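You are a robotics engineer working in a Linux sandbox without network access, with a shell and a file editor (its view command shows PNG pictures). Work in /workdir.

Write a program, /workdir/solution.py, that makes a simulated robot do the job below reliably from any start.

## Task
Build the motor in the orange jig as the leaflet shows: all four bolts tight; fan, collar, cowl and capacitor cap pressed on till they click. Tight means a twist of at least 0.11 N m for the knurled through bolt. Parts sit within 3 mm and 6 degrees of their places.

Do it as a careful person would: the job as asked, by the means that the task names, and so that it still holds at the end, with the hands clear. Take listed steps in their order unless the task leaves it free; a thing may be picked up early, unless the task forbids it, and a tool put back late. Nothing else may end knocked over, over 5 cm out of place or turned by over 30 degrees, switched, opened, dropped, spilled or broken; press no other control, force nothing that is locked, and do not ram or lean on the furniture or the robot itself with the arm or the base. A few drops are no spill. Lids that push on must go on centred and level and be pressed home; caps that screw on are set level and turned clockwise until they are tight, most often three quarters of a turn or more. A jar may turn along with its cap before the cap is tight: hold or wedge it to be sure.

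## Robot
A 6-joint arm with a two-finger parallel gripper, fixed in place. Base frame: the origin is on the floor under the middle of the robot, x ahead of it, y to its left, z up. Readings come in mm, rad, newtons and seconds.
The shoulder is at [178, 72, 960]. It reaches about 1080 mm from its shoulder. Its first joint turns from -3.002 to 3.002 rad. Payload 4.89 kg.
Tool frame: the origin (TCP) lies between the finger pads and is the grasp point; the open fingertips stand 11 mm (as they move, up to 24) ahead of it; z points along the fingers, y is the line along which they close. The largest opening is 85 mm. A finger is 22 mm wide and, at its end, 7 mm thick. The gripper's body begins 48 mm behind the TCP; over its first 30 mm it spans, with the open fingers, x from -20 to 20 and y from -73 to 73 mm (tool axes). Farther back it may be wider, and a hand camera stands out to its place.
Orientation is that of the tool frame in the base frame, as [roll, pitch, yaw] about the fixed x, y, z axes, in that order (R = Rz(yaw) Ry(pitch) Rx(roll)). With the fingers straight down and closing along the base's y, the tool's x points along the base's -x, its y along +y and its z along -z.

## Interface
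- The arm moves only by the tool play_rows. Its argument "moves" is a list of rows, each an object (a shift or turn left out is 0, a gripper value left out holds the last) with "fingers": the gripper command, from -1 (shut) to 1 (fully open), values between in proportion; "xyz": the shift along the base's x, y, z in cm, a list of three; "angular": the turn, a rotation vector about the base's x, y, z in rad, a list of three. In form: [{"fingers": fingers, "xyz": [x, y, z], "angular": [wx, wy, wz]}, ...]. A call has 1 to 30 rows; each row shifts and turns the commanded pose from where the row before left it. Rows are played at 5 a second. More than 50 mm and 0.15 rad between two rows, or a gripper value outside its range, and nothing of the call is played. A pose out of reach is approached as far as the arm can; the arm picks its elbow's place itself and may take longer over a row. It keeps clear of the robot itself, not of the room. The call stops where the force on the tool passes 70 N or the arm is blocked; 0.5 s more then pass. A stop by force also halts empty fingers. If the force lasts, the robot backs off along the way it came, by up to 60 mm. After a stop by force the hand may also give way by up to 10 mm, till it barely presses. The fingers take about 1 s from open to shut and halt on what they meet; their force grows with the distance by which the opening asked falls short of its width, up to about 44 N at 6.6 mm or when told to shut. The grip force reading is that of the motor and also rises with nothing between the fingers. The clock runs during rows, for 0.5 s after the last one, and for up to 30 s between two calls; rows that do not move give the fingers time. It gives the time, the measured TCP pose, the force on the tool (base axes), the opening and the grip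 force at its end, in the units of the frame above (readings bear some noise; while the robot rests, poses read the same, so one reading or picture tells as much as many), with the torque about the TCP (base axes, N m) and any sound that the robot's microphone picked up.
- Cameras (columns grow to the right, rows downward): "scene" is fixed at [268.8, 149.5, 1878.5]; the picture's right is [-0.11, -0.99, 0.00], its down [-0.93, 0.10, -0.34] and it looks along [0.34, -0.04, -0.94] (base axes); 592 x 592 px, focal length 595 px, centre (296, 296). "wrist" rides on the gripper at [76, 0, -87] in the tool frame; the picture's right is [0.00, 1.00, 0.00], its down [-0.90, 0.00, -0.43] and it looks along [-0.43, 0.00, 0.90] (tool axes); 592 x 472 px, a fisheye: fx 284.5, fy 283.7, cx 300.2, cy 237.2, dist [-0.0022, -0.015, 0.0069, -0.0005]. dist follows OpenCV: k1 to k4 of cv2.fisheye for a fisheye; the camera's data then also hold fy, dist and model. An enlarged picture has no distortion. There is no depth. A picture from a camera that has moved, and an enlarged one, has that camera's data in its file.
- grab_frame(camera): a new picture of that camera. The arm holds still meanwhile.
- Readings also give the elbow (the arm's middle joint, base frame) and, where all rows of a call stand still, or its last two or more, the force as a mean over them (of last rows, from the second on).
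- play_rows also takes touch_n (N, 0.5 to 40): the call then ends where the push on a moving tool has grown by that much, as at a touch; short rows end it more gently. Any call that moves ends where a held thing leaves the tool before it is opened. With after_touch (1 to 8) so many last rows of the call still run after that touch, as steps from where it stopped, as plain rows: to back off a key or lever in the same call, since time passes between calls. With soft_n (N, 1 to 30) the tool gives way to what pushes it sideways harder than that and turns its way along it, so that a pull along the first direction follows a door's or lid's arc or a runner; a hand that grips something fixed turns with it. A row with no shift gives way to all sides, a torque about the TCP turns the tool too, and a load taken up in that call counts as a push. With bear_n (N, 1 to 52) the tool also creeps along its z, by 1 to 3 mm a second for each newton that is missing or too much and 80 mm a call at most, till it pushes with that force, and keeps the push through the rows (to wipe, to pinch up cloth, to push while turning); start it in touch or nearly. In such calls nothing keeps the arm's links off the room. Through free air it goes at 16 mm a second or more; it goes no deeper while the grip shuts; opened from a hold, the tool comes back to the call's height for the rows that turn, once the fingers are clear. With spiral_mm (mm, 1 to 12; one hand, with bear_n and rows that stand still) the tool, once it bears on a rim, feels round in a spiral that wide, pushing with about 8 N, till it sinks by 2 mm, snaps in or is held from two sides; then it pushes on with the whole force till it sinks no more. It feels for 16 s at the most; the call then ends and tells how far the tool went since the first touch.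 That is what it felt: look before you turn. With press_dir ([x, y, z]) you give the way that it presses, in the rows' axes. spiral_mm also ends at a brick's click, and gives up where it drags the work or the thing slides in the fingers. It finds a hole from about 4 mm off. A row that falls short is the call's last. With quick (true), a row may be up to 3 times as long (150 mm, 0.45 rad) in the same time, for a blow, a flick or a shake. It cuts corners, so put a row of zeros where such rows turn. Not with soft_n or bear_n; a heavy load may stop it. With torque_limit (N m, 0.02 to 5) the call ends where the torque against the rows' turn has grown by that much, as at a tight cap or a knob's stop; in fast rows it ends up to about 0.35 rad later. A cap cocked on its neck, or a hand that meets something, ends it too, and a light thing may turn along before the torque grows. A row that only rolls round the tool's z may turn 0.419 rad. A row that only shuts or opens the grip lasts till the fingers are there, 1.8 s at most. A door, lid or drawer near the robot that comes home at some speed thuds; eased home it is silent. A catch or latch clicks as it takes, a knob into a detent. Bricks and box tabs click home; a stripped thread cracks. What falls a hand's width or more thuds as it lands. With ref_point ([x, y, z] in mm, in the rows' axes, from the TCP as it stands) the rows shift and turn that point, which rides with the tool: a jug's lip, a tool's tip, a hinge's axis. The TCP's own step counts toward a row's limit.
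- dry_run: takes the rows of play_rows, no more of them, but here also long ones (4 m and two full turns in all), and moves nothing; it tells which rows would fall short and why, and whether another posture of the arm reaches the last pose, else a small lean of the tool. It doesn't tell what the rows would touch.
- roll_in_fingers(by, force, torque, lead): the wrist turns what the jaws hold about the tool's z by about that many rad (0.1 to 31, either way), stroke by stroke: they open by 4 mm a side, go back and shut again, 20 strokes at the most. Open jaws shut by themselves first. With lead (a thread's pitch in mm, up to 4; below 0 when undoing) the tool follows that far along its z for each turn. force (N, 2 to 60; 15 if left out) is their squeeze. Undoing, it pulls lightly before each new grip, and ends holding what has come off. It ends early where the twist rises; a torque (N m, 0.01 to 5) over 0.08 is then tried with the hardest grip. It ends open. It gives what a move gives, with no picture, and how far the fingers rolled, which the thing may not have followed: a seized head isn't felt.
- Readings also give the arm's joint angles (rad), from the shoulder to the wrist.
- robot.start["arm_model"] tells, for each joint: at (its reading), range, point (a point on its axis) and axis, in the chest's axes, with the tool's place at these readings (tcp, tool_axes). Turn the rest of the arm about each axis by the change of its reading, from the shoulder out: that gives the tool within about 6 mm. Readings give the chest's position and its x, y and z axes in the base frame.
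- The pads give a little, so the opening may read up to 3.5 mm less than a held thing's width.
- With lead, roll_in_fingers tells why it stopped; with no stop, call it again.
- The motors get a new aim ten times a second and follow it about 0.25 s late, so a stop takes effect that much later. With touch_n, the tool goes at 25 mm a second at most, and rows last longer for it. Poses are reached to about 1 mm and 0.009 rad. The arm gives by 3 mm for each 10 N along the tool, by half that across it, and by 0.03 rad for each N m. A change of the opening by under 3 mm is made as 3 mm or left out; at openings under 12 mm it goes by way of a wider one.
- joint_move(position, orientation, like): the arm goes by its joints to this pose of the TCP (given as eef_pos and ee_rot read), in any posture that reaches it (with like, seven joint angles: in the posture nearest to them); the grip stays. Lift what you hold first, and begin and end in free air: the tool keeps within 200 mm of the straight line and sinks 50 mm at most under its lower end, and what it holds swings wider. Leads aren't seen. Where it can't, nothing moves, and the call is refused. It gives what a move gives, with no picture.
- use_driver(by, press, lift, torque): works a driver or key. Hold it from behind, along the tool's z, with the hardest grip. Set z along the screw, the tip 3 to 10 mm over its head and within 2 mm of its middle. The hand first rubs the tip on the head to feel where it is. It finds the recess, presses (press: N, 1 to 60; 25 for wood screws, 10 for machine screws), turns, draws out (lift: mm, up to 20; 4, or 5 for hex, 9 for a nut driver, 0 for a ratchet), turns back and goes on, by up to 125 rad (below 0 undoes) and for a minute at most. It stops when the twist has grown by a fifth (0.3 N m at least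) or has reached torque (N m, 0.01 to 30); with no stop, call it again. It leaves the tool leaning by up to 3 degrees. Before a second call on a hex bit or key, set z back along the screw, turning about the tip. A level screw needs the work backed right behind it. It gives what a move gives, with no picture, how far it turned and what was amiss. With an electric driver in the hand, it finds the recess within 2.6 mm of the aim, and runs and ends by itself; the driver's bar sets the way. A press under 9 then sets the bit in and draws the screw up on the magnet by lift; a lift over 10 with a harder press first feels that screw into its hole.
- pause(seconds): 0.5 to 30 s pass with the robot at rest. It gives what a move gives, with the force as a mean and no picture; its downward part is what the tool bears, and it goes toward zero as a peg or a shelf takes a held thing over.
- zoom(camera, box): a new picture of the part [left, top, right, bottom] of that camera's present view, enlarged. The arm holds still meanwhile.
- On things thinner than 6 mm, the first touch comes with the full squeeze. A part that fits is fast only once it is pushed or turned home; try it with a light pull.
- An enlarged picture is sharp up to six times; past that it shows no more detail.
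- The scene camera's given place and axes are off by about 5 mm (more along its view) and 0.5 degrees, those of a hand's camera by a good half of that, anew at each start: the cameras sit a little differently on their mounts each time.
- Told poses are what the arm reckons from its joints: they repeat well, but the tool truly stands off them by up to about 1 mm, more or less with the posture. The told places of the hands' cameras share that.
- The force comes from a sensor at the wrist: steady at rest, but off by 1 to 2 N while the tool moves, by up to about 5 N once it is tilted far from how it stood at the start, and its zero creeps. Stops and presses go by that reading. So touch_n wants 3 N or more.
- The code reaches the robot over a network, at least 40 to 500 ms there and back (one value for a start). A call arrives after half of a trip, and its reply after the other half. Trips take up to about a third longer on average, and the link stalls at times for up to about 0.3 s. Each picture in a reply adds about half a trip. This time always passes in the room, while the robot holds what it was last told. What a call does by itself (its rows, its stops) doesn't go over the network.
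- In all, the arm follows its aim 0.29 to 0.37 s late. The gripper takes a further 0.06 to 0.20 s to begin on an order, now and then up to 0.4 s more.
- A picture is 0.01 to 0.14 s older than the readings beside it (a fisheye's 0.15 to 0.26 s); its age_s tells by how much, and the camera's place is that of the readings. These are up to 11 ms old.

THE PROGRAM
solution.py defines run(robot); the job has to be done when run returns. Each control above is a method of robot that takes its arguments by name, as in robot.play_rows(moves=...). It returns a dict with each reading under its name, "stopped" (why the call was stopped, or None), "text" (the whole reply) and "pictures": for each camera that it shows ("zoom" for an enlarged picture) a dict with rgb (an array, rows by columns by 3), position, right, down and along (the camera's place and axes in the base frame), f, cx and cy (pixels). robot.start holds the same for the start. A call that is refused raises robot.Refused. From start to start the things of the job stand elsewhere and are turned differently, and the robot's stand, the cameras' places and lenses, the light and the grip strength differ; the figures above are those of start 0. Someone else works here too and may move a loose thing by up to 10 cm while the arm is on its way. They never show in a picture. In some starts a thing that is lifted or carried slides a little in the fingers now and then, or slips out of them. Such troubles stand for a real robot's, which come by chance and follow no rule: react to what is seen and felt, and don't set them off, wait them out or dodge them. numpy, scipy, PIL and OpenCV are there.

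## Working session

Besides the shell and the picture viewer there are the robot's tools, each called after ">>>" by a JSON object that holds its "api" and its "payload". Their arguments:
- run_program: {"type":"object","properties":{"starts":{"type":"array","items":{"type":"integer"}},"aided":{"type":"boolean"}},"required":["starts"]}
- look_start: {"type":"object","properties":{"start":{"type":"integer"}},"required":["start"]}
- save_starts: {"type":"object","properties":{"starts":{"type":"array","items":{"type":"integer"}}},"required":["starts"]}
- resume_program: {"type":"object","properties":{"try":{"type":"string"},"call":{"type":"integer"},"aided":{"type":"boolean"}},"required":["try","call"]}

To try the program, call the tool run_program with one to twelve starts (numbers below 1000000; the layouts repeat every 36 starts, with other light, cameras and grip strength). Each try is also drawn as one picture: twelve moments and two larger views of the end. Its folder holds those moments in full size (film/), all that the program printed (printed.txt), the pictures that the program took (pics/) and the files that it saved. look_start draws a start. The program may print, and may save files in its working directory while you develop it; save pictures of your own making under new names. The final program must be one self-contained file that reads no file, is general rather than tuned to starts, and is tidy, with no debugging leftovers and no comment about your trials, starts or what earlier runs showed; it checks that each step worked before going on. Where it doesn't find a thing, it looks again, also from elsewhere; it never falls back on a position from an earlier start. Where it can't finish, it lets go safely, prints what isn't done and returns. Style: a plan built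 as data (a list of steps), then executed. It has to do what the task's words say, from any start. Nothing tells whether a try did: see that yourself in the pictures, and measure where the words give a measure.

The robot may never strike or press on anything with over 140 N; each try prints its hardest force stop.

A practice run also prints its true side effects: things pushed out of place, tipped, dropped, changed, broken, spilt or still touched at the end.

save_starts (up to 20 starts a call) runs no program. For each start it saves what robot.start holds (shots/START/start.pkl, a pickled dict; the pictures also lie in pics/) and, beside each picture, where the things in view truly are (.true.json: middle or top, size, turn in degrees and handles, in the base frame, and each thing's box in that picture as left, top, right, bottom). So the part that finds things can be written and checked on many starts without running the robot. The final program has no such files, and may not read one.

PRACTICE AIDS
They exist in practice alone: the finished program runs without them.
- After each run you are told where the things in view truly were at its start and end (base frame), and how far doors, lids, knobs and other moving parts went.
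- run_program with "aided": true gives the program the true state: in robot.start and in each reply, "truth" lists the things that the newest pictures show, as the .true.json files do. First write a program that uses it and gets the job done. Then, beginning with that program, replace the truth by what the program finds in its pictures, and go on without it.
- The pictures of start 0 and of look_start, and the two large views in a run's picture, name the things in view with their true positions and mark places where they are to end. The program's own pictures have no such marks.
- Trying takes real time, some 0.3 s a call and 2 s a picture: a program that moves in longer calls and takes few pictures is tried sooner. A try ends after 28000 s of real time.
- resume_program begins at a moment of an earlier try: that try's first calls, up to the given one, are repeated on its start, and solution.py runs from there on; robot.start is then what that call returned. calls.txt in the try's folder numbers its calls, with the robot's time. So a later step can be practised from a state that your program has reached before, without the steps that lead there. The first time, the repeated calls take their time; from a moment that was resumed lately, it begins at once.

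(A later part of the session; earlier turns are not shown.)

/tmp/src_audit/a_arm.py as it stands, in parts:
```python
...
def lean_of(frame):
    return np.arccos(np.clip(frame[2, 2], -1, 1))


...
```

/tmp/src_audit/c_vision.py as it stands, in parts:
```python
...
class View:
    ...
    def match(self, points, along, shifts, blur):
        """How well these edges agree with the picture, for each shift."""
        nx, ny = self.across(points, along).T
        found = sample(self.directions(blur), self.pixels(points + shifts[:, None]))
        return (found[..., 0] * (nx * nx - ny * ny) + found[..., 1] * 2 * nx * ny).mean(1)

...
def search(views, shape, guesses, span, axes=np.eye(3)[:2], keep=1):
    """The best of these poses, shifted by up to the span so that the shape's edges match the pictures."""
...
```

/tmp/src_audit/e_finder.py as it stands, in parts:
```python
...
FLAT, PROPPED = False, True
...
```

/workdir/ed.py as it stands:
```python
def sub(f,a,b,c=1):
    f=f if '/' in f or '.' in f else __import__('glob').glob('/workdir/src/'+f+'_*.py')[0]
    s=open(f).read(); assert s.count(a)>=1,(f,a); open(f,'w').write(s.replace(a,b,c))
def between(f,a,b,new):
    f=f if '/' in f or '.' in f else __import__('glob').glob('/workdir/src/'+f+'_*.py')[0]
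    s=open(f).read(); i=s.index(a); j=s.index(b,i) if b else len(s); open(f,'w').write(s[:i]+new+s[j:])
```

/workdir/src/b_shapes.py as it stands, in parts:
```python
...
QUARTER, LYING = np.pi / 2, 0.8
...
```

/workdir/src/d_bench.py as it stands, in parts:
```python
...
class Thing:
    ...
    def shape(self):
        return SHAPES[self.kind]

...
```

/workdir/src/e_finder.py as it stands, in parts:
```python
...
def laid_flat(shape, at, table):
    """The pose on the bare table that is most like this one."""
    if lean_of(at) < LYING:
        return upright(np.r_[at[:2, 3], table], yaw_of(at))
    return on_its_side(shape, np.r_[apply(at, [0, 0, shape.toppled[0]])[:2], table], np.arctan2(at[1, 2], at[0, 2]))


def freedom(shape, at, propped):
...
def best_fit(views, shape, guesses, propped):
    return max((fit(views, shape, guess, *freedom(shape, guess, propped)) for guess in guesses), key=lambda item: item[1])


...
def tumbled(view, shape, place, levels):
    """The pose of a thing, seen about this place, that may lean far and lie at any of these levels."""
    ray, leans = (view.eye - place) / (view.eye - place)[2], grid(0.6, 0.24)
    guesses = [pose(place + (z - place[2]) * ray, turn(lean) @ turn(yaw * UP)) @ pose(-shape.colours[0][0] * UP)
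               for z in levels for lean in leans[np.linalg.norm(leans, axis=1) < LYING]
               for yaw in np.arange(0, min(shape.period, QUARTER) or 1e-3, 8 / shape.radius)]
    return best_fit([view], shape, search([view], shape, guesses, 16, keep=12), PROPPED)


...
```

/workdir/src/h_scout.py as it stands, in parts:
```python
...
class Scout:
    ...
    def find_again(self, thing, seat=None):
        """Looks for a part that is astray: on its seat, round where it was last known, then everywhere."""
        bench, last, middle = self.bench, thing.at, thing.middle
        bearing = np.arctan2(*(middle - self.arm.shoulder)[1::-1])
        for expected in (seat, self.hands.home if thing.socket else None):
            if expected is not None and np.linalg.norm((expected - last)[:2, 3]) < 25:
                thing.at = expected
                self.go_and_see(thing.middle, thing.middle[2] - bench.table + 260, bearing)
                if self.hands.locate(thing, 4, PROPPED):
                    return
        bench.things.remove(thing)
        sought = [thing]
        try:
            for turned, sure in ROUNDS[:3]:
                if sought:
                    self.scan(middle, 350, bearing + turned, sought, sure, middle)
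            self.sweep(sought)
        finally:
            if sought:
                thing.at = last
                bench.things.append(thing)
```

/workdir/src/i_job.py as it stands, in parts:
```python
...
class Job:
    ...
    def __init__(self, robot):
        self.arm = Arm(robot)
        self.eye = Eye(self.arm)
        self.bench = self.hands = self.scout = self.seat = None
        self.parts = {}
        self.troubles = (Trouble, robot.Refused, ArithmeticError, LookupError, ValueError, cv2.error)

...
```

>>> {"api": "run_program", "payload": {"starts": [216,217,218,219,220,221,223,224,226,228], "aided": true}}

```text
start 216: the program ran to its end; ended at 373 s after 172 calls; force stops 0; side effects: none; picture: runs/043_start216/film.png
truly, at the start (base frame, mm): front end shield middle [555.0, 239.0, 749.0], turned -123.0 degrees; ball bearing middle [782.0, 107.0, 744.0], turned 163.0 degrees; teal motor stator middle [742.0, 222.0, 777.0], turned 80.0 degrees; motor rotor middle [881.0, -272.0, 760.0], turned -8.0 degrees; brass spacer sleeve middle [782.0, -226.0, 749.0], turned -174.0 degrees; ball bearing middle [599.0, -10.0, 744.0], turned 15.0 degrees; red fibre washer middle [521.0, -300.0, 755.0], turned -75.0 degrees; rear end shield middle [556.0, 500.0, 750.0], turned -27.0 degrees; white run capacitor middle [635.0, -345.0, 767.0], turned -75.0 degrees; knurled through bolt middle [710.0, -146.0, 790.0], turned -90.0 degrees; knurled through bolt middle [710.0, -178.0, 790.0], turned -90.0 degrees; knurled through bolt middle [710.0, -210.0, 790.0], turned -90.0 degrees; knurled through bolt middle [710.0, -242.0, 790.0], turned -90.0 degrees; white cooling fan middle [556.0, -172.0, 751.0], turned 92.0 degrees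; black fan collar middle [702.0, -5.0, 744.0], turned 35.0 degrees; teal fan cowl middle [712.0, 501.0, 769.0], turned -25.0 degrees
truly, at the end (base frame, mm): front end shield middle [620.0, 70.0, 783.0], turned -180.0 degrees; ball bearing middle [782.0, 107.0, 744.0], turned 163.0 degrees; teal motor stator middle [738.0, 163.0, 782.0], turned -54.0 degrees; motor rotor middle [881.0, -272.0, 760.0], turned -8.0 degrees; brass spacer sleeve middle [782.0, -226.0, 749.0], turned -174.0 degrees; ball bearing middle [620.0, 69.0, 791.0], turned 105.0 degrees; red fibre washer middle [521.0, -300.0, 755.0], turned -75.0 degrees; rear end shield middle [556.0, 500.0, 750.0], turned -27.0 degrees; white run capacitor middle [635.0, -345.0, 767.0], turned -75.0 degrees; knurled through bolt middle [710.0, -146.0, 790.0], turned -90.0 degrees; knurled through bolt middle [710.0, -178.0, 790.0], turned -90.0 degrees; knurled through bolt middle [710.0, -210.0, 790.0], turned -90.0 degrees; knurled through bolt middle [710.0, -242.0, 790.0], turned -90.0 degrees; white cooling fan middle [556.0, -172.0, 751.0], turned 92.0 degrees; black fan collar middle [702.0, -5.0, 744.0], turned 35.0 degrees; teal fan cowl middle [712.0, 501.0, 769.0], turned -25.0 degrees
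front shield: a part slipped out of the fingers
front shield: a part slipped out of the fingers
stator: a part slipped out of the fingers
stator: a part slipped out of the fingers
CRASH TypeError("'NoneType' object is not subscriptable")

start 217: the program ran to its end; ended at 540 s after 219 calls; force stops 0; side effects: none; picture: runs/043_start217/film.png
truly, at the start (base frame, mm): front end shield middle [311.0, 525.0, 749.0], turned -60.0 degrees; ball bearing middle [347.0, 610.0, 744.0], turned 49.0 degrees; teal motor stator middle [441.0, 709.0, 777.0], turned 55.0 degrees; motor rotor middle [589.0, 353.0, 760.0], turned 115.0 degrees; brass spacer sleeve middle [856.0, 439.0, 749.0], turned 61.0 degrees; ball bearing middle [666.0, 573.0, 744.0], turned 36.0 degrees; red fibre washer middle [738.0, 279.0, 755.0], turned -56.0 degrees; rear end shield middle [182.0, 691.0, 750.0], turned -39.0 degrees; white run capacitor middle [684.0, 189.0, 767.0], turned -62.0 degrees; knurled through bolt middle [711.0, 434.0, 790.0], turned -45.0 degrees; knurled through bolt middle [734.0, 412.0, 790.0], turned -45.0 degrees; knurled through bolt middle [756.0, 389.0, 790.0], turned -45.0 degrees; knurled through bolt middle [779.0, 367.0, 790.0], turned -45.0 degrees; white cooling fan middle [434.0, 360.0, 751.0], turned -45.0 degrees; black fan collar middle [473.0, 426.0, 744.0], turned -10.0 degrees; teal fan cowl middle [309.0, 821.0, 769.0], turned -119.0 degrees
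truly, at the end (base frame, mm): front end shield middle [494.0, 524.0, 783.0], turned -45.0 degrees; ball bearing middle [495.0, 523.0, 791.0], turned 38.0 degrees; teal motor stator middle [502.0, 516.0, 819.0], turned -45.0 degrees; motor rotor middle [589.0, 353.0, 760.0], turned 115.0 degrees; brass spacer sleeve middle [856.0, 439.0, 749.0], turned 61.0 degrees; ball bearing middle [666.0, 573.0, 744.0], turned 36.0 degrees; red fibre washer middle [738.0, 279.0, 755.0], turned -56.0 degrees; rear end shield middle [182.0, 691.0, 750.0], turned -39.0 degrees; white run capacitor middle [684.0, 189.0, 767.0], turned -62.0 degrees; knurled through bolt middle [711.0, 434.0, 790.0], turned -45.0 degrees; knurled through bolt middle [734.0, 412.0, 790.0], turned -45.0 degrees; knurled through bolt middle [756.0, 389.0, 790.0], turned -45.0 degrees; knurled through bolt middle [779.0, 367.0, 790.0], turned -45.0 degrees; white cooling fan middle [434.0, 360.0, 751.0], turned -45.0 degrees; black fan collar middle [473.0, 426.0, 744.0], turned -10.0 degrees; teal fan cowl middle [309.0, 821.0, 769.0], turned -119.0 degrees
front shield: a part slipped out of the fingers
front shield: a part slipped out of the fingers
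stator: a part slipped out of the fingers
stator: a part slipped out of the fingers
The motor is built.

start 218: the program ran to its end; ended at 1127 s after 538 calls; force stops 0; side effects: none; picture: runs/043_start218/film.png
truly, at the start (base frame, mm): front end shield middle [194.0, 552.0, 749.0], turned -23.0 degrees; ball bearing middle [531.0, 398.0, 744.0], turned -77.0 degrees; teal motor stator middle [368.0, 638.0, 777.0], turned -141.0 degrees; motor rotor middle [756.0, 184.0, 760.0], turned 180.0 degrees; brass spacer sleeve middle [309.0, 378.0, 749.0], turned 90.0 degrees; ball bearing middle [784.0, 491.0, 744.0], turned -70.0 degrees; red fibre washer middle [534.0, 228.0, 755.0], turned -58.0 degrees; rear end shield middle [241.0, 732.0, 750.0], turned 76.0 degrees; white run capacitor middle [440.0, 333.0, 767.0], turned 81.0 degrees; knurled through bolt middle [640.0, 434.0, 790.0], turned -45.0 degrees; knurled through bolt middle [663.0, 412.0, 790.0], turned -45.0 degrees; knurled through bolt middle [686.0, 389.0, 790.0], turned -45.0 degrees; knurled through bolt middle [708.0, 367.0, 790.0], turned -45.0 degrees; white cooling fan middle [617.0, 309.0, 751.0], turned 14.0 degrees; black fan collar middle [501.0, 646.0, 744.0], turned -86.0 degrees; teal fan cowl middle [207.0, 937.0, 769.0], turned 51.0 degrees
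truly, at the end (base frame, mm): front end shield middle [424.0, 523.0, 783.0], turned -45.0 degrees; teal motor stator middle [433.0, 515.0, 819.0], turned -45.0 degrees; motor rotor middle [425.0, 522.0, 826.0], turned 147.0 degrees; ball bearing middle [425.0, 522.0, 858.0], turned -75.0 degrees; red fibre washer middle [424.0, 523.0, 864.0], turned -33.0 degrees; rear end shield middle [425.0, 523.0, 860.0], turned 45.0 degrees; white run capacitor middle [440.0, 333.0, 767.0], turned 81.0 degrees; knurled through bolt middle [471.0, 523.0, 828.0], turned 153.0 degrees; knurled through bolt middle [424.0, 569.0, 828.0], turned 92.0 degrees; knurled through bolt middle [377.0, 523.0, 828.0], turned 133.0 degrees; knurled through bolt middle [424.0, 476.0, 828.0], turned 15.0 degrees; white cooling fan middle [617.0, 309.0, 751.0], turned 14.0 degrees; black fan collar middle [501.0, 646.0, 744.0], turned -86.0 degrees; teal fan cowl middle [207.0, 937.0, 769.0], turned 51.0 degrees; black capacitor cap middle [480.0, 434.0, 747.0], turned 124.0 degrees; motor leaflet middle [641.0, 730.0, 873.0], turned -51.0 degrees
rear bearing: the bearing is not where it was
rear shield: a part slipped out of the fingers
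bolt 1: a part slipped out of the fingers
bolt 1: there is no room to take the bolt
bolt 1: the bolt is not on its seat
bolt 2: a part slipped out of the fingers
bolt 2: the fingers missed the bolt
bolt 2: the fingers missed the bolt
bolt 2: the bolt is not where it was
bolt 2: the bolt is not on its seat
bolt 3: a part slipped out of the fingers
bolt 4: a part slipped out of the fingers
bolt 4: the bolt is not on its seat
The motor is built.

start 219: the program ran to its end; ended at 1226 s after 538 calls; force stops 0; side effects: none; picture: runs/043_start219/film.png
truly, at the start (base frame, mm): front end shield middle [308.0, 516.0, 749.0], turned 133.0 degrees; ball bearing middle [442.0, 392.0, 744.0], turned -148.0 degrees; teal motor stator middle [448.0, 587.0, 777.0], turned -52.0 degrees; motor rotor middle [655.0, 168.0, 760.0], turned -109.0 degrees; brass spacer sleeve middle [606.0, 395.0, 749.0], turned -17.0 degrees; ball bearing middle [678.0, 352.0, 744.0], turned 94.0 degrees; red fibre washer middle [591.0, 203.0, 755.0], turned -40.0 degrees; rear end shield middle [267.0, 649.0, 750.0], turned -165.0 degrees; white run capacitor middle [531.0, 354.0, 767.0], turned 18.0 degrees; knurled through bolt middle [747.0, 399.0, 790.0], turned -45.0 degrees; knurled through bolt middle [769.0, 376.0, 790.0], turned -45.0 degrees; knurled through bolt middle [792.0, 354.0, 790.0], turned -45.0 degrees; knurled through bolt middle [815.0, 331.0, 790.0], turned -45.0 degrees; white cooling fan middle [629.0, 536.0, 751.0], turned -60.0 degrees; black fan collar middle [795.0, 480.0, 744.0], turned 125.0 degrees; teal fan cowl middle [308.0, 821.0, 769.0], turned 69.0 degrees
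truly, at the end (base frame, mm): front end shield middle [530.0, 488.0, 783.0], turned 135.0 degrees; teal motor stator middle [538.0, 480.0, 819.0], turned -45.0 degrees; motor rotor middle [530.0, 488.0, 826.0], turned 130.0 degrees; brass spacer sleeve middle [531.0, 488.0, 844.0], turned -62.0 degrees; ball bearing middle [531.0, 488.0, 858.0], turned 110.0 degrees; red fibre washer middle [530.0, 488.0, 864.0], turned -43.0 degrees; rear end shield middle [386.0, 549.0, 750.0], turned -48.0 degrees; white run capacitor middle [531.0, 354.0, 767.0], turned 18.0 degrees; knurled through bolt middle [747.0, 399.0, 790.0], turned -45.0 degrees; knurled through bolt middle [769.0, 376.0, 790.0], turned -45.0 degrees; knurled through bolt middle [792.0, 354.0, 790.0], turned -45.0 degrees; knurled through bolt middle [815.0, 331.0, 790.0], turned -45.0 degrees; white cooling fan middle [629.0, 536.0, 751.0], turned -60.0 degrees; black fan collar middle [795.0, 480.0, 744.0], turned 125.0 degrees; teal fan cowl middle [308.0, 821.0, 769.0], turned 69.0 degrees; black capacitor cap middle [815.0, 426.0, 747.0], turned 175.0 degrees
rear shield: a part slipped out of the fingers
rear shield: not to be seen: rear shield
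rear shield: not to be seen: rear shield
rear shield: not to be seen: rear shield
CRASH TypeError("'NoneType' object is not subscriptable")

start 220: the program ran to its end; ended at 933 s after 557 calls; force stops 0; side effects: none; picture: runs/043_start220/film.png
truly, at the start (base frame, mm): front end shield middle [358.0, 458.0, 749.0], turned 20.0 degrees; ball bearing middle [702.0, 530.0, 744.0], turned -140.0 degrees; teal motor stator middle [371.0, 734.0, 777.0], turned 151.0 degrees; motor rotor middle [591.0, 585.0, 760.0], turned -52.0 degrees; brass spacer sleeve middle [835.0, 381.0, 749.0], turned 102.0 degrees; ball bearing middle [476.0, 388.0, 744.0], turned 152.0 degrees; red fibre washer middle [714.0, 298.0, 755.0], turned -79.0 degrees; rear end shield middle [156.0, 676.0, 750.0], turned -73.0 degrees; white run capacitor middle [675.0, 380.0, 767.0], turned -177.0 degrees; knurled through bolt middle [711.0, 434.0, 790.0], turned -45.0 degrees; knurled through bolt middle [734.0, 412.0, 790.0], turned -45.0 degrees; knurled through bolt middle [757.0, 389.0, 790.0], turned -45.0 degrees; knurled through bolt middle [779.0, 366.0, 790.0], turned -45.0 degrees; white cooling fan middle [448.0, 614.0, 751.0], turned -127.0 degrees; black fan collar middle [570.0, 292.0, 744.0], turned -14.0 degrees; teal fan cowl middle [266.0, 861.0, 769.0], turned 131.0 degrees
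truly, at the end (base frame, mm): 
rear shield: a part slipped out of the fingers
rear shield: a part slipped out of the fingers
rear shield: the fingers missed the rear shield
rear shield: the fingers missed the rear shield
fan: a part slipped out of the fingers
fan: not to be seen: fan
fan: not to be seen: fan
fan: not to be seen: fan
CRASH TypeError("'NoneType' object is not subscriptable")

start 221: the program ran to its end; ended at 409 s after 211 calls; force stops 0; side effects: mo fan on the floor; picture: runs/043_start221/film.png
truly, at the start (base frame, mm): front end shield middle [372.0, 899.0, 749.0], turned -150.0 degrees; ball bearing middle [782.0, 375.0, 744.0], turned 31.0 degrees; teal motor stator middle [405.0, 706.0, 777.0], turned 88.0 degrees; motor rotor middle [891.0, 337.0, 760.0], turned -26.0 degrees; brass spacer sleeve middle [564.0, 459.0, 749.0], turned 133.0 degrees; ball bearing middle [750.0, 276.0, 744.0], turned 103.0 degrees; red fibre washer middle [703.0, 231.0, 755.0], turned -41.0 degrees; rear end shield middle [426.0, 507.0, 750.0], turned 134.0 degrees; white run capacitor middle [712.0, 423.0, 767.0], turned 147.0 degrees; knurled through bolt middle [747.0, 470.0, 790.0], turned -45.0 degrees; knurled through bolt middle [769.0, 447.0, 790.0], turned -45.0 degrees; knurled through bolt middle [792.0, 425.0, 790.0], turned -45.0 degrees; knurled through bolt middle [814.0, 402.0, 790.0], turned -45.0 degrees; white cooling fan middle [625.0, 354.0, 751.0], turned 164.0 degrees; black fan collar middle [669.0, 653.0, 744.0], turned -33.0 degrees; teal fan cowl middle [218.0, 776.0, 769.0], turned -109.0 degrees
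truly, at the end (base frame, mm): front end shield middle [530.0, 559.0, 783.0], turned -135.0 degrees; teal motor stator middle [538.0, 552.0, 819.0], turned -45.0 degrees; motor rotor middle [530.0, 559.0, 826.0], turned 145.0 degrees; ball bearing middle [530.0, 559.0, 858.0], turned 133.0 degrees; red fibre washer middle [530.0, 559.0, 864.0], turned -24.0 degrees; rear end shield middle [530.0, 560.0, 860.0], turned 135.0 degrees; white run capacitor middle [712.0, 423.0, 767.0], turned 147.0 degrees; knurled through bolt middle [747.0, 470.0, 790.0], turned -45.0 degrees; knurled through bolt middle [769.0, 447.0, 790.0], turned -45.0 degrees; knurled through bolt middle [792.0, 425.0, 790.0], turned -45.0 degrees; knurled through bolt middle [814.0, 402.0, 790.0], turned -45.0 degrees; black fan collar middle [669.0, 653.0, 744.0], turned -33.0 degrees; teal fan cowl middle [218.0, 776.0, 769.0], turned -109.0 degrees; black capacitor cap middle [486.0, 434.0, 747.0], turned 122.0 degrees; motor leaflet middle [726.0, 804.0, 873.0], turned -40.0 degrees; washer rest middle [703.0, 231.0, 747.0], turned -41.0 degrees
fan: a part slipped out of the fingers
CRASH TypeError("'NoneType' object is not subscriptable")

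start 223: the program ran to its end; ended at 677 s after 308 calls; force stops 0; side effects: none; picture: runs/043_start223/film.png
truly, at the start (base frame, mm): front end shield middle [307.0, 594.0, 749.0], turned 12.0 degrees; ball bearing middle [651.0, 260.0, 744.0], turned 85.0 degrees; teal motor stator middle [376.0, 745.0, 777.0], turned 96.0 degrees; motor rotor middle [605.0, 654.0, 760.0], turned -162.0 degrees; brass spacer sleeve middle [769.0, 504.0, 749.0], turned 168.0 degrees; ball bearing middle [688.0, 548.0, 744.0], turned 100.0 degrees; red fibre washer middle [539.0, 243.0, 755.0], turned -57.0 degrees; rear end shield middle [164.0, 728.0, 750.0], turned -19.0 degrees; white run capacitor middle [657.0, 604.0, 767.0], turned 129.0 degrees; knurled through bolt middle [676.0, 470.0, 790.0], turned -45.0 degrees; knurled through bolt middle [699.0, 447.0, 790.0], turned -45.0 degrees; knurled through bolt middle [721.0, 424.0, 790.0], turned -45.0 degrees; knurled through bolt middle [744.0, 402.0, 790.0], turned -45.0 degrees; white cooling fan middle [766.0, 305.0, 751.0], turned 5.0 degrees; black fan collar middle [515.0, 623.0, 744.0], turned -107.0 degrees; teal fan cowl middle [314.0, 943.0, 769.0], turned -152.0 degrees
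truly, at the end (base frame, mm): 
front shield: a part slipped out of the fingers
front bearing: a part slipped out of the fingers
front bearing: a part slipped out of the fingers
front bearing: not to be seen: bearing
front bearing: not to be seen: bearing
The motor is built.

start 224: the program ran to its end; ended at 3972 s after 1290 calls; force stops 0; side effects: none; picture: runs/043_start224/film.png
truly, at the start (base frame, mm): front end shield middle [455.0, 592.0, 749.0], turned -18.0 degrees; ball bearing middle [726.0, 348.0, 744.0], turned -161.0 degrees; teal motor stator middle [537.0, 713.0, 777.0], turned -62.0 degrees; motor rotor middle [536.0, 381.0, 760.0], turned -178.0 degrees; brass spacer sleeve middle [684.0, 539.0, 749.0], turned 141.0 degrees; ball bearing middle [660.0, 308.0, 744.0], turned -70.0 degrees; red fibre washer middle [785.0, 226.0, 755.0], turned -56.0 degrees; rear end shield middle [307.0, 668.0, 750.0], turned 169.0 degrees; white run capacitor middle [416.0, 428.0, 767.0], turned -88.0 degrees; knurled through bolt middle [782.0, 434.0, 790.0], turned -45.0 degrees; knurled through bolt middle [805.0, 412.0, 790.0], turned -45.0 degrees; knurled through bolt middle [827.0, 389.0, 790.0], turned -45.0 degrees; knurled through bolt middle [850.0, 366.0, 790.0], turned -45.0 degrees; white cooling fan middle [858.0, 177.0, 751.0], turned -42.0 degrees; black fan collar middle [784.0, 356.0, 744.0], turned 47.0 degrees; teal fan cowl middle [360.0, 821.0, 769.0], turned 132.0 degrees
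truly, at the end (base frame, mm): front end shield middle [566.0, 524.0, 783.0], turned -45.0 degrees; teal motor stator middle [574.0, 516.0, 819.0], turned -45.0 degrees; rear end shield middle [566.0, 524.0, 860.0], turned 134.0 degrees; white run capacitor middle [416.0, 428.0, 767.0], turned -88.0 degrees; knurled through bolt middle [782.0, 434.0, 790.0], turned -45.0 degrees; knurled through bolt middle [805.0, 412.0, 790.0], turned -45.0 degrees; knurled through bolt middle [827.0, 389.0, 790.0], turned -45.0 degrees; knurled through bolt middle [850.0, 366.0, 790.0], turned -45.0 degrees; white cooling fan middle [566.0, 524.0, 884.0], turned -13.0 degrees; black fan collar middle [613.0, 479.0, 795.0], turned -163.0 degrees; teal fan cowl middle [360.0, 821.0, 769.0], turned 132.0 degrees; black capacitor cap middle [812.0, 302.0, 747.0], turned -5.0 degrees
sleeve: a part slipped out of the fingers
sleeve: a part slipped out of the fingers
collar: a part slipped out of the fingers
collar: a part slipped out of the fingers
collar: there is no room to take the collar
collar: not to be seen: collar
collar: not to be seen: collar
collar: there is no room to take the collar
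collar: not to be seen: collar
collar: not to be seen: collar
Not done: collar, cowl, capacitor, capacitor cap, hands clear

start 226: the program ran to its end; ended at 2012 s after 982 calls; force stops 0; side effects: none; picture: runs/043_start226/film.png
truly, at the start (base frame, mm): front end shield middle [158.0, 565.0, 749.0], turned 116.0 degrees; ball bearing middle [347.0, 474.0, 744.0], turned 18.0 degrees; teal motor stator middle [309.0, 636.0, 777.0], turned 26.0 degrees; motor rotor middle [695.0, 202.0, 760.0], turned 80.0 degrees; brass spacer sleeve middle [492.0, 257.0, 749.0], turned 124.0 degrees; ball bearing middle [593.0, 284.0, 744.0], turned 98.0 degrees; red fibre washer middle [572.0, 172.0, 755.0], turned -50.0 degrees; rear end shield middle [83.0, 733.0, 750.0], turned -84.0 degrees; white run capacitor middle [630.0, 323.0, 767.0], turned 91.0 degrees; knurled through bolt middle [641.0, 434.0, 790.0], turned -45.0 degrees; knurled through bolt middle [663.0, 412.0, 790.0], turned -45.0 degrees; knurled through bolt middle [686.0, 389.0, 790.0], turned -45.0 degrees; knurled through bolt middle [709.0, 366.0, 790.0], turned -45.0 degrees; white cooling fan middle [391.0, 387.0, 751.0], turned 150.0 degrees; black fan collar middle [657.0, 519.0, 744.0], turned 38.0 degrees; teal fan cowl middle [359.0, 874.0, 769.0], turned -128.0 degrees
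truly, at the end (base frame, mm): front end shield middle [424.0, 523.0, 783.0], turned 135.0 degrees; teal motor stator middle [432.0, 516.0, 819.0], turned -45.0 degrees; motor rotor middle [425.0, 524.0, 826.0], turned 145.0 degrees; rear end shield middle [425.0, 524.0, 860.0], turned -135.0 degrees; white run capacitor middle [630.0, 323.0, 767.0], turned 91.0 degrees; knurled through bolt middle [641.0, 435.0, 791.0], turned -45.0 degrees; knurled through bolt middle [663.0, 412.0, 790.0], turned -45.0 degrees; knurled through bolt middle [686.0, 389.0, 790.0], turned -45.0 degrees; knurled through bolt middle [709.0, 366.0, 790.0], turned -45.0 degrees; white cooling fan middle [391.0, 387.0, 751.0], turned 150.0 degrees; black fan collar middle [657.0, 519.0, 744.0], turned 38.0 degrees; teal fan cowl middle [359.0, 874.0, 769.0], turned -128.0 degrees; black capacitor cap middle [476.0, 338.0, 747.0], turned 62.0 degrees; washer rest middle [572.0, 172.0, 747.0], turned -50.0 degrees
bolt 1: a part slipped out of the fingers
bolt 1: not to be seen: bolt
bolt 1: not to be seen: bolt
bolt 1: not to be seen: bolt
bolt 1: not to be seen: bolt
bolt 1: not to be seen: bolt
Not done: bolt 1, bolt 2, bolt 3, bolt 4

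start 228: the program ran to its end; ended at 403 s after 224 calls; force stops 0; side effects: none; picture: runs/043_start228/film.png
truly, at the start (base frame, mm): front end shield middle [405.0, 464.0, 749.0], turned 33.0 degrees; ball bearing middle [811.0, 211.0, 744.0], turned 20.0 degrees; teal motor stator middle [464.0, 631.0, 777.0], turned 13.0 degrees; motor rotor middle [616.0, 433.0, 760.0], turned -33.0 degrees; brass spacer sleeve middle [643.0, 88.0, 749.0], turned -50.0 degrees; ball bearing middle [858.0, 487.0, 744.0], turned -86.0 degrees; red fibre washer middle [687.0, 158.0, 755.0], turned -68.0 degrees; rear end shield middle [256.0, 628.0, 750.0], turned -128.0 degrees; white run capacitor middle [741.0, 260.0, 767.0], turned 178.0 degrees; knurled through bolt middle [747.0, 399.0, 790.0], turned -45.0 degrees; knurled through bolt middle [769.0, 376.0, 790.0], turned -45.0 degrees; knurled through bolt middle [792.0, 354.0, 790.0], turned -45.0 degrees; knurled through bolt middle [815.0, 331.0, 790.0], turned -45.0 degrees; white cooling fan middle [530.0, 305.0, 751.0], turned 82.0 degrees; black fan collar middle [790.0, 459.0, 744.0], turned -3.0 degrees; teal fan cowl middle [167.0, 736.0, 769.0], turned 126.0 degrees
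truly, at the end (base frame, mm): front end shield middle [530.0, 487.0, 783.0], turned 45.0 degrees; ball bearing middle [811.0, 211.0, 744.0], turned 20.0 degrees; teal motor stator middle [539.0, 479.0, 819.0], turned -45.0 degrees; motor rotor middle [530.0, 487.0, 826.0], turned 131.0 degrees; brass spacer sleeve middle [557.0, 425.0, 755.0], turned 1.0 degrees; red fibre washer middle [687.0, 158.0, 755.0], turned -68.0 degrees; rear end shield middle [256.0, 628.0, 750.0], turned -128.0 degrees; white run capacitor middle [741.0, 260.0, 767.0], turned 178.0 degrees; knurled through bolt middle [747.0, 399.0, 790.0], turned -45.0 degrees; knurled through bolt middle [769.0, 376.0, 790.0], turned -45.0 degrees; knurled through bolt middle [792.0, 354.0, 790.0], turned -45.0 degrees; knurled through bolt middle [815.0, 331.0, 790.0], turned -45.0 degrees; white cooling fan middle [530.0, 305.0, 751.0], turned 82.0 degrees; black fan collar middle [790.0, 459.0, 744.0], turned -3.0 degrees; teal fan cowl middle [167.0, 736.0, 769.0], turned 126.0 degrees; black capacitor cap middle [627.0, 321.0, 747.0], turned 142.0 degrees
stator: the stator is not where it was
sleeve: a part slipped out of the fingers
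sleeve: there is no room to take the sleeve
sleeve: there is no room to take the sleeve
sleeve: there is no room to take the sleeve
Not done: sleeve, rear bearing, washer, rear shield, fan, collar, cowl, capacitor, capacitor cap, hands clear
```

```bash
cd /workdir && cp old/built_041.py solution.py
for s in 216 219 220 221; do echo "--- $s"; grep -A40 Traceback runs/043_start$s/log.txt | grep -E 'File|Error' | tail -6 | sed 's/.*src\///' | cut -c1-110; done; for s in 216 219 220 221 224 226 228; do echo "--- $s"; grep -E "dropped on purpose" runs/043_start$s/log.txt | tail -1;  grep -E "ERR" runs/043_start$s/log.txt | tail -1 | cut -c1-190; done
```

```text
--- 216
h_scout.py", line 213, in find_again
h_scout.py", line 126, in scan
h_scout.py", line 105, in recognise
e_finder.py", line 56, in likeness
TypeError: 'NoneType' object is not subscriptable
!! CRASH TypeError("'NoneType' object is not subscriptable")
--- 219
h_scout.py", line 213, in find_again
h_scout.py", line 126, in scan
h_scout.py", line 105, in recognise
e_finder.py", line 56, in likeness
TypeError: 'NoneType' object is not subscriptable
!! CRASH TypeError("'NoneType' object is not subscriptable")
--- 220
h_scout.py", line 213, in find_again
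h_scout.py", line 126, in scan
h_scout.py", line 105, in recognise
e_finder.py", line 56, in likeness
TypeError: 'NoneType' object is not subscriptable
!! CRASH TypeError("'NoneType' object is not subscriptable")
--- 221
h_scout.py", line 213, in find_again
h_scout.py", line 126, in scan
h_scout.py", line 105, in recognise
e_finder.py", line 56, in likeness
TypeError: 'NoneType' object is not subscriptable
!! CRASH TypeError("'NoneType' object is not subscriptable")
--- 216
   ** dropped on purpose at [659.94 113.38  83.8 ]
   #161 hold stator: moved [ 0.06  0.13 -0.1 ] [ 0.  -0.1  0.1] share 0.99 at [739.2 211.4  13.5] ERR [-0.5 -0.4 -0.2] tilt 0
--- 219
   ** dropped on purpose at [489.06 514.05 182.74]
   #535 scan rear shield: moved [1.13 1.21 0.05] [ 0.  -0.  -0.1] share 0.16 at [383.8 555.1   0.1] ERR [-2.2  6.1  1.2] tilt 180
--- 220
   ** dropped on purpose at [476.58 564.02 182.03]
   #554 scan fan: moved [ 3.43 -2.31  0.18] [ 0.  -0.1  0. ] share 0.18 at [514.1 520.7 110.7] ERR [  59.2 -102.6   95.9] tilt 0
--- 221
   ** dropped on purpose at [551.25 514.11 182.07]
   #210 scan fan: moved [ 3.41 -2.33  0.01] [ 0. -0. -0.] share 0.20 at [530.9 572.2 110. ] ERR [-332.8  669.3  849.1] tilt 180
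--- 224
   ** dropped on purpose at [584.09 509.42 182.58]
   #1286 size collar: moved [-1.03 -1.34  4.95] [ 23.2 -18.9   0.3] share 0.33 at [826.7 -51.2   7. ] ERR [ 210.7 -533.2  -49.6] tilt 180
--- 226
   ** dropped on purpose at [595.84 437.55  68.13]
   #981 scan bolt: moved [ 0.74 -0.17 -0.  ] [ 0.   0.  -0.1] share 0.19 at [656.5  -9.1   2.4] ERR [ -87.7 -344.7  -45.1] tilt 0
--- 228
   ** dropped on purpose at [546.62 428.46 152.23]
   #223 size sleeve: moved [ 0.21 -0.07 -0.97] [ 0.1  0.1 -0. ] share 0.66 at [557.5 424.9   6.2] ERR [ 0.5 -0.1  0.3] tilt 0
```

```bash
cd /workdir && cat > t39.py <<'EOF'
import glob,re,numpy as np
tot=0; n=0
for f in sorted(glob.glob('runs/0[2-9][0-9]_start*/log.txt')):
    L=open(f).read().split('\n'); step=None; pos=[]; grab=None
    tot+=sum(' grasp ' in l or ' aside ' in l for l in L)
    for i,l in enumerate(L):
        if l.startswith('=='): step=l[3:].split(' at call')[0]
        m=re.match(r'\s+#(\d+) (\d+)s play_.*?\[\s*(\S+)\s+(\S+)\s+(\S+)\s*\] F .* w (\S+)',l)
        if m:
            p=np.array([float(m.group(k)) for k in (3,4,5)])
            if 'left the tool' in l and not any('on purpose' in x for x in L[i:i+5]):
                t0,p0=pos[-1]; n+=1
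                nxt=[x for x in L[i+1:i+60] if 'ERR' in x and 'tilt' in x][:1]
                print(f[5:-8],step,'| call took',int(m.group(2))-t0,'s, moved xy',round(np.linalg.norm((p-p0)[:2])),'z',round(p[2]-p0[2]),'tcp height',round(p[2]-740),'|',nxt[0].split('tilt')[-1] if nxt else '')
            pos.append((int(m.group(2)),p))
print(n,'real slips in',tot,'grasps')
EOF
python3 t39.py; grep -E "ERR" runs/043_start220/log.txt | grep "fan" | sed -n '4,12p' | sed 's/moved \[[^]]*\] \[[^]]*\]//' | cut -c1-130
```

```text
026_start3 rotor | call took 1 s, moved xy 0 z 61 tcp height 216 | 
026_start3 bolt 4 | call took 4 s, moved xy 197 z -40 tcp height 121 | 
029_start1 cowl | call took 1 s, moved xy 1 z 0 tcp height 199 |  0
029_start11 front shield | call took 1 s, moved xy 0 z 4 tcp height 51 |  0
032_start10 rear shield | call took 2 s, moved xy 0 z 14 tcp height 47 |  0
032_start18 capacitor cap | call took 5 s, moved xy 265 z 63 tcp height 106 | 
034_start48 parts | call took 1 s, moved xy 0 z 12 tcp height 38 | 
035_start48 parts | call took 2 s, moved xy 1 z 2 tcp height 25 |  0
035_start48 parts | call took 2 s, moved xy 1 z 1 tcp height 24 |  0
035_start48 parts | call took 1 s, moved xy 0 z 10 tcp height 35 |  0
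035_start48 parts | call took 2 s, moved xy 1 z 1 tcp height 25 |  0
035_start48 parts | call took 1 s, moved xy 0 z 5 tcp height 30 |  0
035_start48 parts | call took 2 s, moved xy 1 z 13 tcp height 38 |  0
035_start48 parts | call took 1 s, moved xy 2 z -1 tcp height 27 |  0
035_start48 parts | call took 2 s, moved xy 0 z 0 tcp height 26 |  0
036_start14 washer | call took 1 s, moved xy 0 z 0 tcp height 27 |  0
036_start14 washer | call took 2 s, moved xy 0 z 1 tcp height 27 |  0
036_start5 front shield | call took 3 s, moved xy 139 z 1 tcp height 49 |  0
036_start5 sleeve | call took 2 s, moved xy 0 z 76 tcp height 122 |  0
036_start5 rear shield | call took 2 s, moved xy 1 z 82 tcp height 130 |  0
036_start5 bolt 1 | call took 2 s, moved xy 7 z 71 tcp height 113 |  86
038_start14 washer | call took 2 s, moved xy 0 z 0 tcp height 26 |  0
038_start74 front shield | call took 2 s, moved xy 0 z 14 tcp height 46 |  0
038_start74 bolt 2 | call took 5 s, moved xy 235 z 27 tcp height 188 |  86
038_start81 stator | call took 6 s, moved xy 240 z 60 tcp height 121 |  0
038_start81 rear shield | call took 3 s, moved xy 164 z 1 tcp height 48 |  0
038_start82 rear shield | call took 1 s, moved xy 0 z 14 tcp height 47 |  0
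038_start84 rotor upright in the rack | call took 4 s, moved xy 140 z 26 tcp height 71 |  92
038_start84 bolt 2 | call took 5 s, moved xy 280 z 80 tcp height 241 |  0
038_start85 sleeve | call took 2 s, moved xy 49 z 89 tcp height 134 |  0
038_start87 front bearing | call took 2 s, moved xy 42 z 60 tcp height 102 |  0
038_start87 bolt 1 | call took 2 s, moved xy 0 z 49 tcp height 161 |  0
039_start111 bolt 4 | call took 4 s, moved xy 167 z -40 tcp height 120 |  86
039_start115 stator | call took 4 s, moved xy 99 z 50 tcp height 111 |  0
039_start115 fan | call took 3 s, moved xy 133 z 1 tcp height 52 |  0
039_start119 capacitor cap | call took 6 s, moved xy 194 z 97 tcp height 140 | 
039_start126 capacitor cap | call took 4 s, moved xy 242 z 14 tcp height 56 | 
039_start14 washer | call took 2 s, moved xy 0 z 0 tcp height 26 |  0
040_start127 rear shield | call took 6 s, moved xy 304 z -150 tcp height 73 |  0
040_start144 front bearing | call took 1 s, moved xy 0 z 14 tcp height 41 |  0
040_start144 sleeve | call took 5 s, moved xy 289 z 124 tcp height 171 |  0
040_start144 rear shield | call took 3 s, moved xy 131 z 1 tcp height 48 |  0
040_start153 fan | call took 2 s, moved xy 94 z 1 tcp height 52 |  0
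042_start184 washer | call took 1 s, moved xy 0 z 2 tcp height 28 |  180
042_start184 washer | call took 2 s, moved xy 1 z 0 tcp height 26 |  178
042_start185 bolt 2 | call took 4 s, moved xy 118 z 50 tcp height 93 |  86
042_start191 front bearing | call took 2 s, moved xy 30 z 45 tcp height 86 |  0
042_start191 rotor | call took 2 s, moved xy 0 z 62 tcp height 223 |  0
043_start216 stator | call took 3 s, moved xy 4 z 30 tcp height 160 | 
043_start218 rear shield | call took 2 s, moved xy 115 z 15 tcp height 61 |  0
50 real slips in 1472 grasps
   #282 hold fan:  share 0.87 at [450.1 623.4  13.4] ERR [ 0.1 -0.6 -0.2] tilt 0
   #290 scan fan:  share 0.20 at [509.8 522.3 112.8] ERR [  54.4 -100.1   97.6] tilt 0
   #291 scan fan:  share 0.19 at [422.4 643.4  -0. ] ERR [-27.6  19.4 -13.7] tilt 0
   #294 scan fan:  share 0.14 at [480.8 523.1 116.1] ERR [ 37.4 -98.8  99.9] tilt 0
   #295 scan fan:  share 0.15 at [456.  559.8 192.4] ERR [ 13.  -62.  175.8] tilt 0
   #296 scan fan:  share 0.39 at [422.7 643.8  20.5] ERR [-27.3  19.9   6.9] tilt 0
   #299 scan fan:  share 0.32 at [523.1 491.7  87. ] ERR [  76.1 -136.7   71.9] tilt 0
   #300 scan fan:  share 0.13 at [507.2 522.7 110.1] ERR [ 54.7 -97.7  95.6] tilt 0
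   #307 scan fan:  share 0.22 at [423.  644.1  -0.1] ERR [-27.   20.1 -13.7] tilt 0
```

```bash
cd /workdir && python3 - <<'EOF'
from ed import *
sub('e','''    if lean_of(at) < LYING:
        return share
    axis =''','''    if lean_of(at) < LYING:
        return share
    if not shape.toppled:
        return 0.0
    axis =''')
sub('e','''    return best_fit([view], shape, search([view], shape, guesses, 16, keep=12), PROPPED)
''','''    at, share = best_fit([view], shape, search([view], shape, guesses, 16, keep=12), PROPPED)
    return at, share * (lean_of(at) < LYING)
''')
sub('h','''        for expected in (seat, self.hands.home if thing.socket else None):
            if expected is not None and np.linalg.norm((expected - last)[:2, 3]) < 25:''','''        for expected in (seat, self.hands.home if thing.socket else None):
            if expected is not None and np.linalg.norm((expected - last)[:2, 3]) < 70:''')
sub('i','ArithmeticError, LookupError, ValueError, cv2.error','ArithmeticError, LookupError, TypeError, ValueError, cv2.error')
EOF
c() { grep -v "^ *#[0-9]* [0-9]*s " runs/043_start$1/log.txt | awk -v a="== $2" -v b="== $3" 'index($0,a)==1{f=1} index($0,b)==1{f=0} f' | grep -v "hold-loose\|scan .*share -\?0.[0-4]\|mark " | sed 's/moved \[[^]]*\] \[[^]]*\]//; s/  */ /g' | uniq | cut -c1-112; }; c 218 "bolt 1 " "bolt 3 " | head -70
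```

```text
== bolt 1 at call 254, clock 407.0, real 593, cpu 75
 grasp bolt 0 0 14.8
 #256 locate bolt: share 0.79 at [640.5 434.9 4.2] ERR [0.5 0.9 0.9] tilt 0
 #264 hold bolt: share 0.87 at [639.9 434.3 53.9] ERR [-0.1 -0.3 0.6] tilt 1
 ** dropped on purpose at [575.81 441.76 62.23]
!! bolt 1: a part slipped out of the fingers
 #272 scan bolt: share 0.68 at [610.8 414.8 10.5] ERR [-0.2 0.3 -0.1] tilt 86
 #280 size bolt: share 0.41 at [610.7 412.3 2.4] ERR [-0.5 -2. 0.4] tilt 86
 aside bolt 1.57 12.3
 #282 locate bolt: share 0.43 at [610.8 412.7 2.4] ERR [-0.4 -1.5 0.4] tilt 86
 #284 locate bolt: share 0.48 at [610.4 412.4 2.4] ERR [-0.7 -1.2 0.4] tilt 86
 #289 hold bolt: share 0.66 at [609.8 413.8 16. ] ERR [-0.4 0.4 0.1] tilt 86
 #291 hold bolt: share 0.63 at [675.8 55.3 16.8] ERR [-0.3 0.7 0.5] tilt 87
 lowered -0.4 [-0.13 0.18] [0.4 0.6 0.9]
 #296 locate bolt: share 0.45 at [677. 55.6 2.3] ERR [-1.1 -0. 0.3] tilt 86
!! bolt 1: there is no room to take the bolt
 #300 scan bolt: share 0.74 at [677.4 55.5 1.4] ERR [-0.5 -0.3 2.2] tilt 86
 #301 scan bolt: share 0.60 at [681.7 148.6 2.4] ERR [-2.4 0.3 0.4] tilt 86
 #308 size bolt: share 0.50 at [677.2 55.4 2.4] ERR [ 0.1 -0.2 0.4] tilt 86
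 aside bolt 1.57 12.3
 #310 locate bolt: share 0.49 at [677.2 55.4 2.4] ERR [-0.1 -0.3 0.4] tilt 86
 #312 locate bolt: share 0.51 at [676.9 55.7 2.4] ERR [-0.1 0. 0.4] tilt 86
 #316 hold bolt: share 0.69 at [678.3 55.6 17.4] ERR [0.1 0. 0.3] tilt 87
 #318 hold bolt: share 0.64 at [698.7 76.8 16.3] ERR [-0.7 0.2 0.3] tilt 87
 lowered 1.09 [ 0.64 -0.04] [0.9 0.4 0.6]
 #323 locate bolt: share 0.47 at [699.4 76.6 2.3] ERR [-0. 0. 0.3] tilt 86
 grasp bolt 0.78 0.0 14.8
 #325 locate bolt: share 0.64 at [699.7 76.7 2.3] ERR [0.2 0.1 0.3] tilt 86
 #327 locate bolt: share 0.56 at [699.5 76.8 2.3] ERR [-0.1 0.2 0.3] tilt 86
 #333 hold bolt: share 0.67 at [698.6 76.4 16.8] ERR [-0.7 -0.1 -0.3] tilt 86
 #335 hold bolt: share 0.63 at [471.9 523.4 132.2] ERR [-0.1 0.2 -0.2] tilt 0
 lowered 5.1 [0.12 0.11] [-1.4 2. 2.3]
 #340 locate bolt: share 0.37 at [471.4 522.9 41. ] ERR [ 0.4 -0.1 -0.3] tilt 0
!! bolt 1: the bolt is not on its seat
 #343 locate bolt: share 0.73 at [470.8 523. 40.8] ERR [-0.2 -0. -0.5] tilt 0
== bolt 2 at call 343, clock 599.8, real 839, cpu 142
 grasp bolt 0 0 14.8
 #345 locate bolt: share 0.85 at [663. 412. 4.3] ERR [-0. -0. 0.9] tilt 0
 #351 hold bolt: share 0.87 at [662.6 411.6 53.8] ERR [-0.4 -0.2 0.4] tilt 0
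 ** dropped on purpose at [533.57 580.38 27.42]
!! bolt 2: a part slipped out of the fingers
 #359 scan bolt: share 0.73 at [575.5 569.1 2.4] ERR [-0.5 -1.3 0.4] tilt 86
 #360 scan bolt: share 0.64 at [494.2 617.7 2.4] ERR [-2.5 -1.1 0.4] tilt 86
 #367 size bolt: share 0.54 at [576.2 569.9 2.4] ERR [ 0.2 -0.3 0.4] tilt 86
 grasp bolt 0.78 0.0 14.8
 #369 locate bolt: share 0.66 at [576.2 570.2 2.4] ERR [ 0.2 -0.1 0.4] tilt 86
 #371 locate bolt: share 0.46 at [576.2 570.1 2.4] ERR [ 0.2 -0.3 0.4] tilt 86
!! bolt 2: the fingers missed the bolt
 #378 scan bolt: share 0.63 at [576.5 569.6 2.4] ERR [-0.8 -1.3 0.4] tilt 86
 #380 scan bolt: share 0.50 at [757.7 574.3 54.4] ERR [174.7 -13.3 52.4] tilt 86
 #383 scan bolt: share 0.78 at [576.9 571.1 -1.6] ERR [-0.4 -0.5 -0.6] tilt 86
 #391 size bolt: share 0.51 at [577.1 570.7 2.4] ERR [-0.1 -0.1 0.4] tilt 86
 grasp bolt 0.78 0.0 14.8
 #393 locate bolt: share 0.67 at [576.7 570.7 2.4] ERR [-0.5 0.1 0.4] tilt 86
 #395 locate bolt: share 0.56 at [576.9 570.5 2.4] ERR [-0.3 -0.2 0.4] tilt 86
 ** moved red fibre washer [424. 524. 864.] (call 396) -> [426. 520. 864.] call 397
!! bolt 2: the fingers missed the bolt
 ** moved red fibre washer [426. 520. 864.] (call 399) -> [424. 524. 864.] call 400
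 #403 scan bolt: share 0.76 at [577.9 573. 2.6] ERR [-1.2 -0.2 2.7] tilt 86
 #404 scan bolt: share 0.79 at [569.4 570.9 34. ] ERR [-7.8 -8.3 49.8] tilt 86
 #410 size bolt: share 0.41 at [579.1 574. 2.4] ERR [-0.9 -0.4 0.4] tilt 86
 grasp bolt -0.95 0.0 14.8
 #412 locate bolt: share 0.32 at [578.9 575.7 2.4] ERR [-1.1 1.4 0.4] tilt 86
!! bolt 2: the bolt is not where it was
 #416 scan bolt: share 0.83 at [578.2 572.7 2.9] ERR [-0.8 -0.2 1.6] tilt 86
 #422 size bolt: share 0.51 at [578.4 572.8 2.5] ERR [-0.6 0. 0.4] tilt 86
 grasp bolt -0.95 0.0 14.8
 #424 locate bolt: share 0.56 at [578.1 572.1 2.5] ERR [-0.7 -0.4 0.4] tilt 86
 #426 locate bolt: share 0.61 at [578.7 572.9 2.5] ERR [-0.4 -0. 0.4] tilt 86
 #430 hold bolt: share 0.57 at [578.2 571.9 16.4] ERR [-0.7 -0.6 0.4] tilt 86
```

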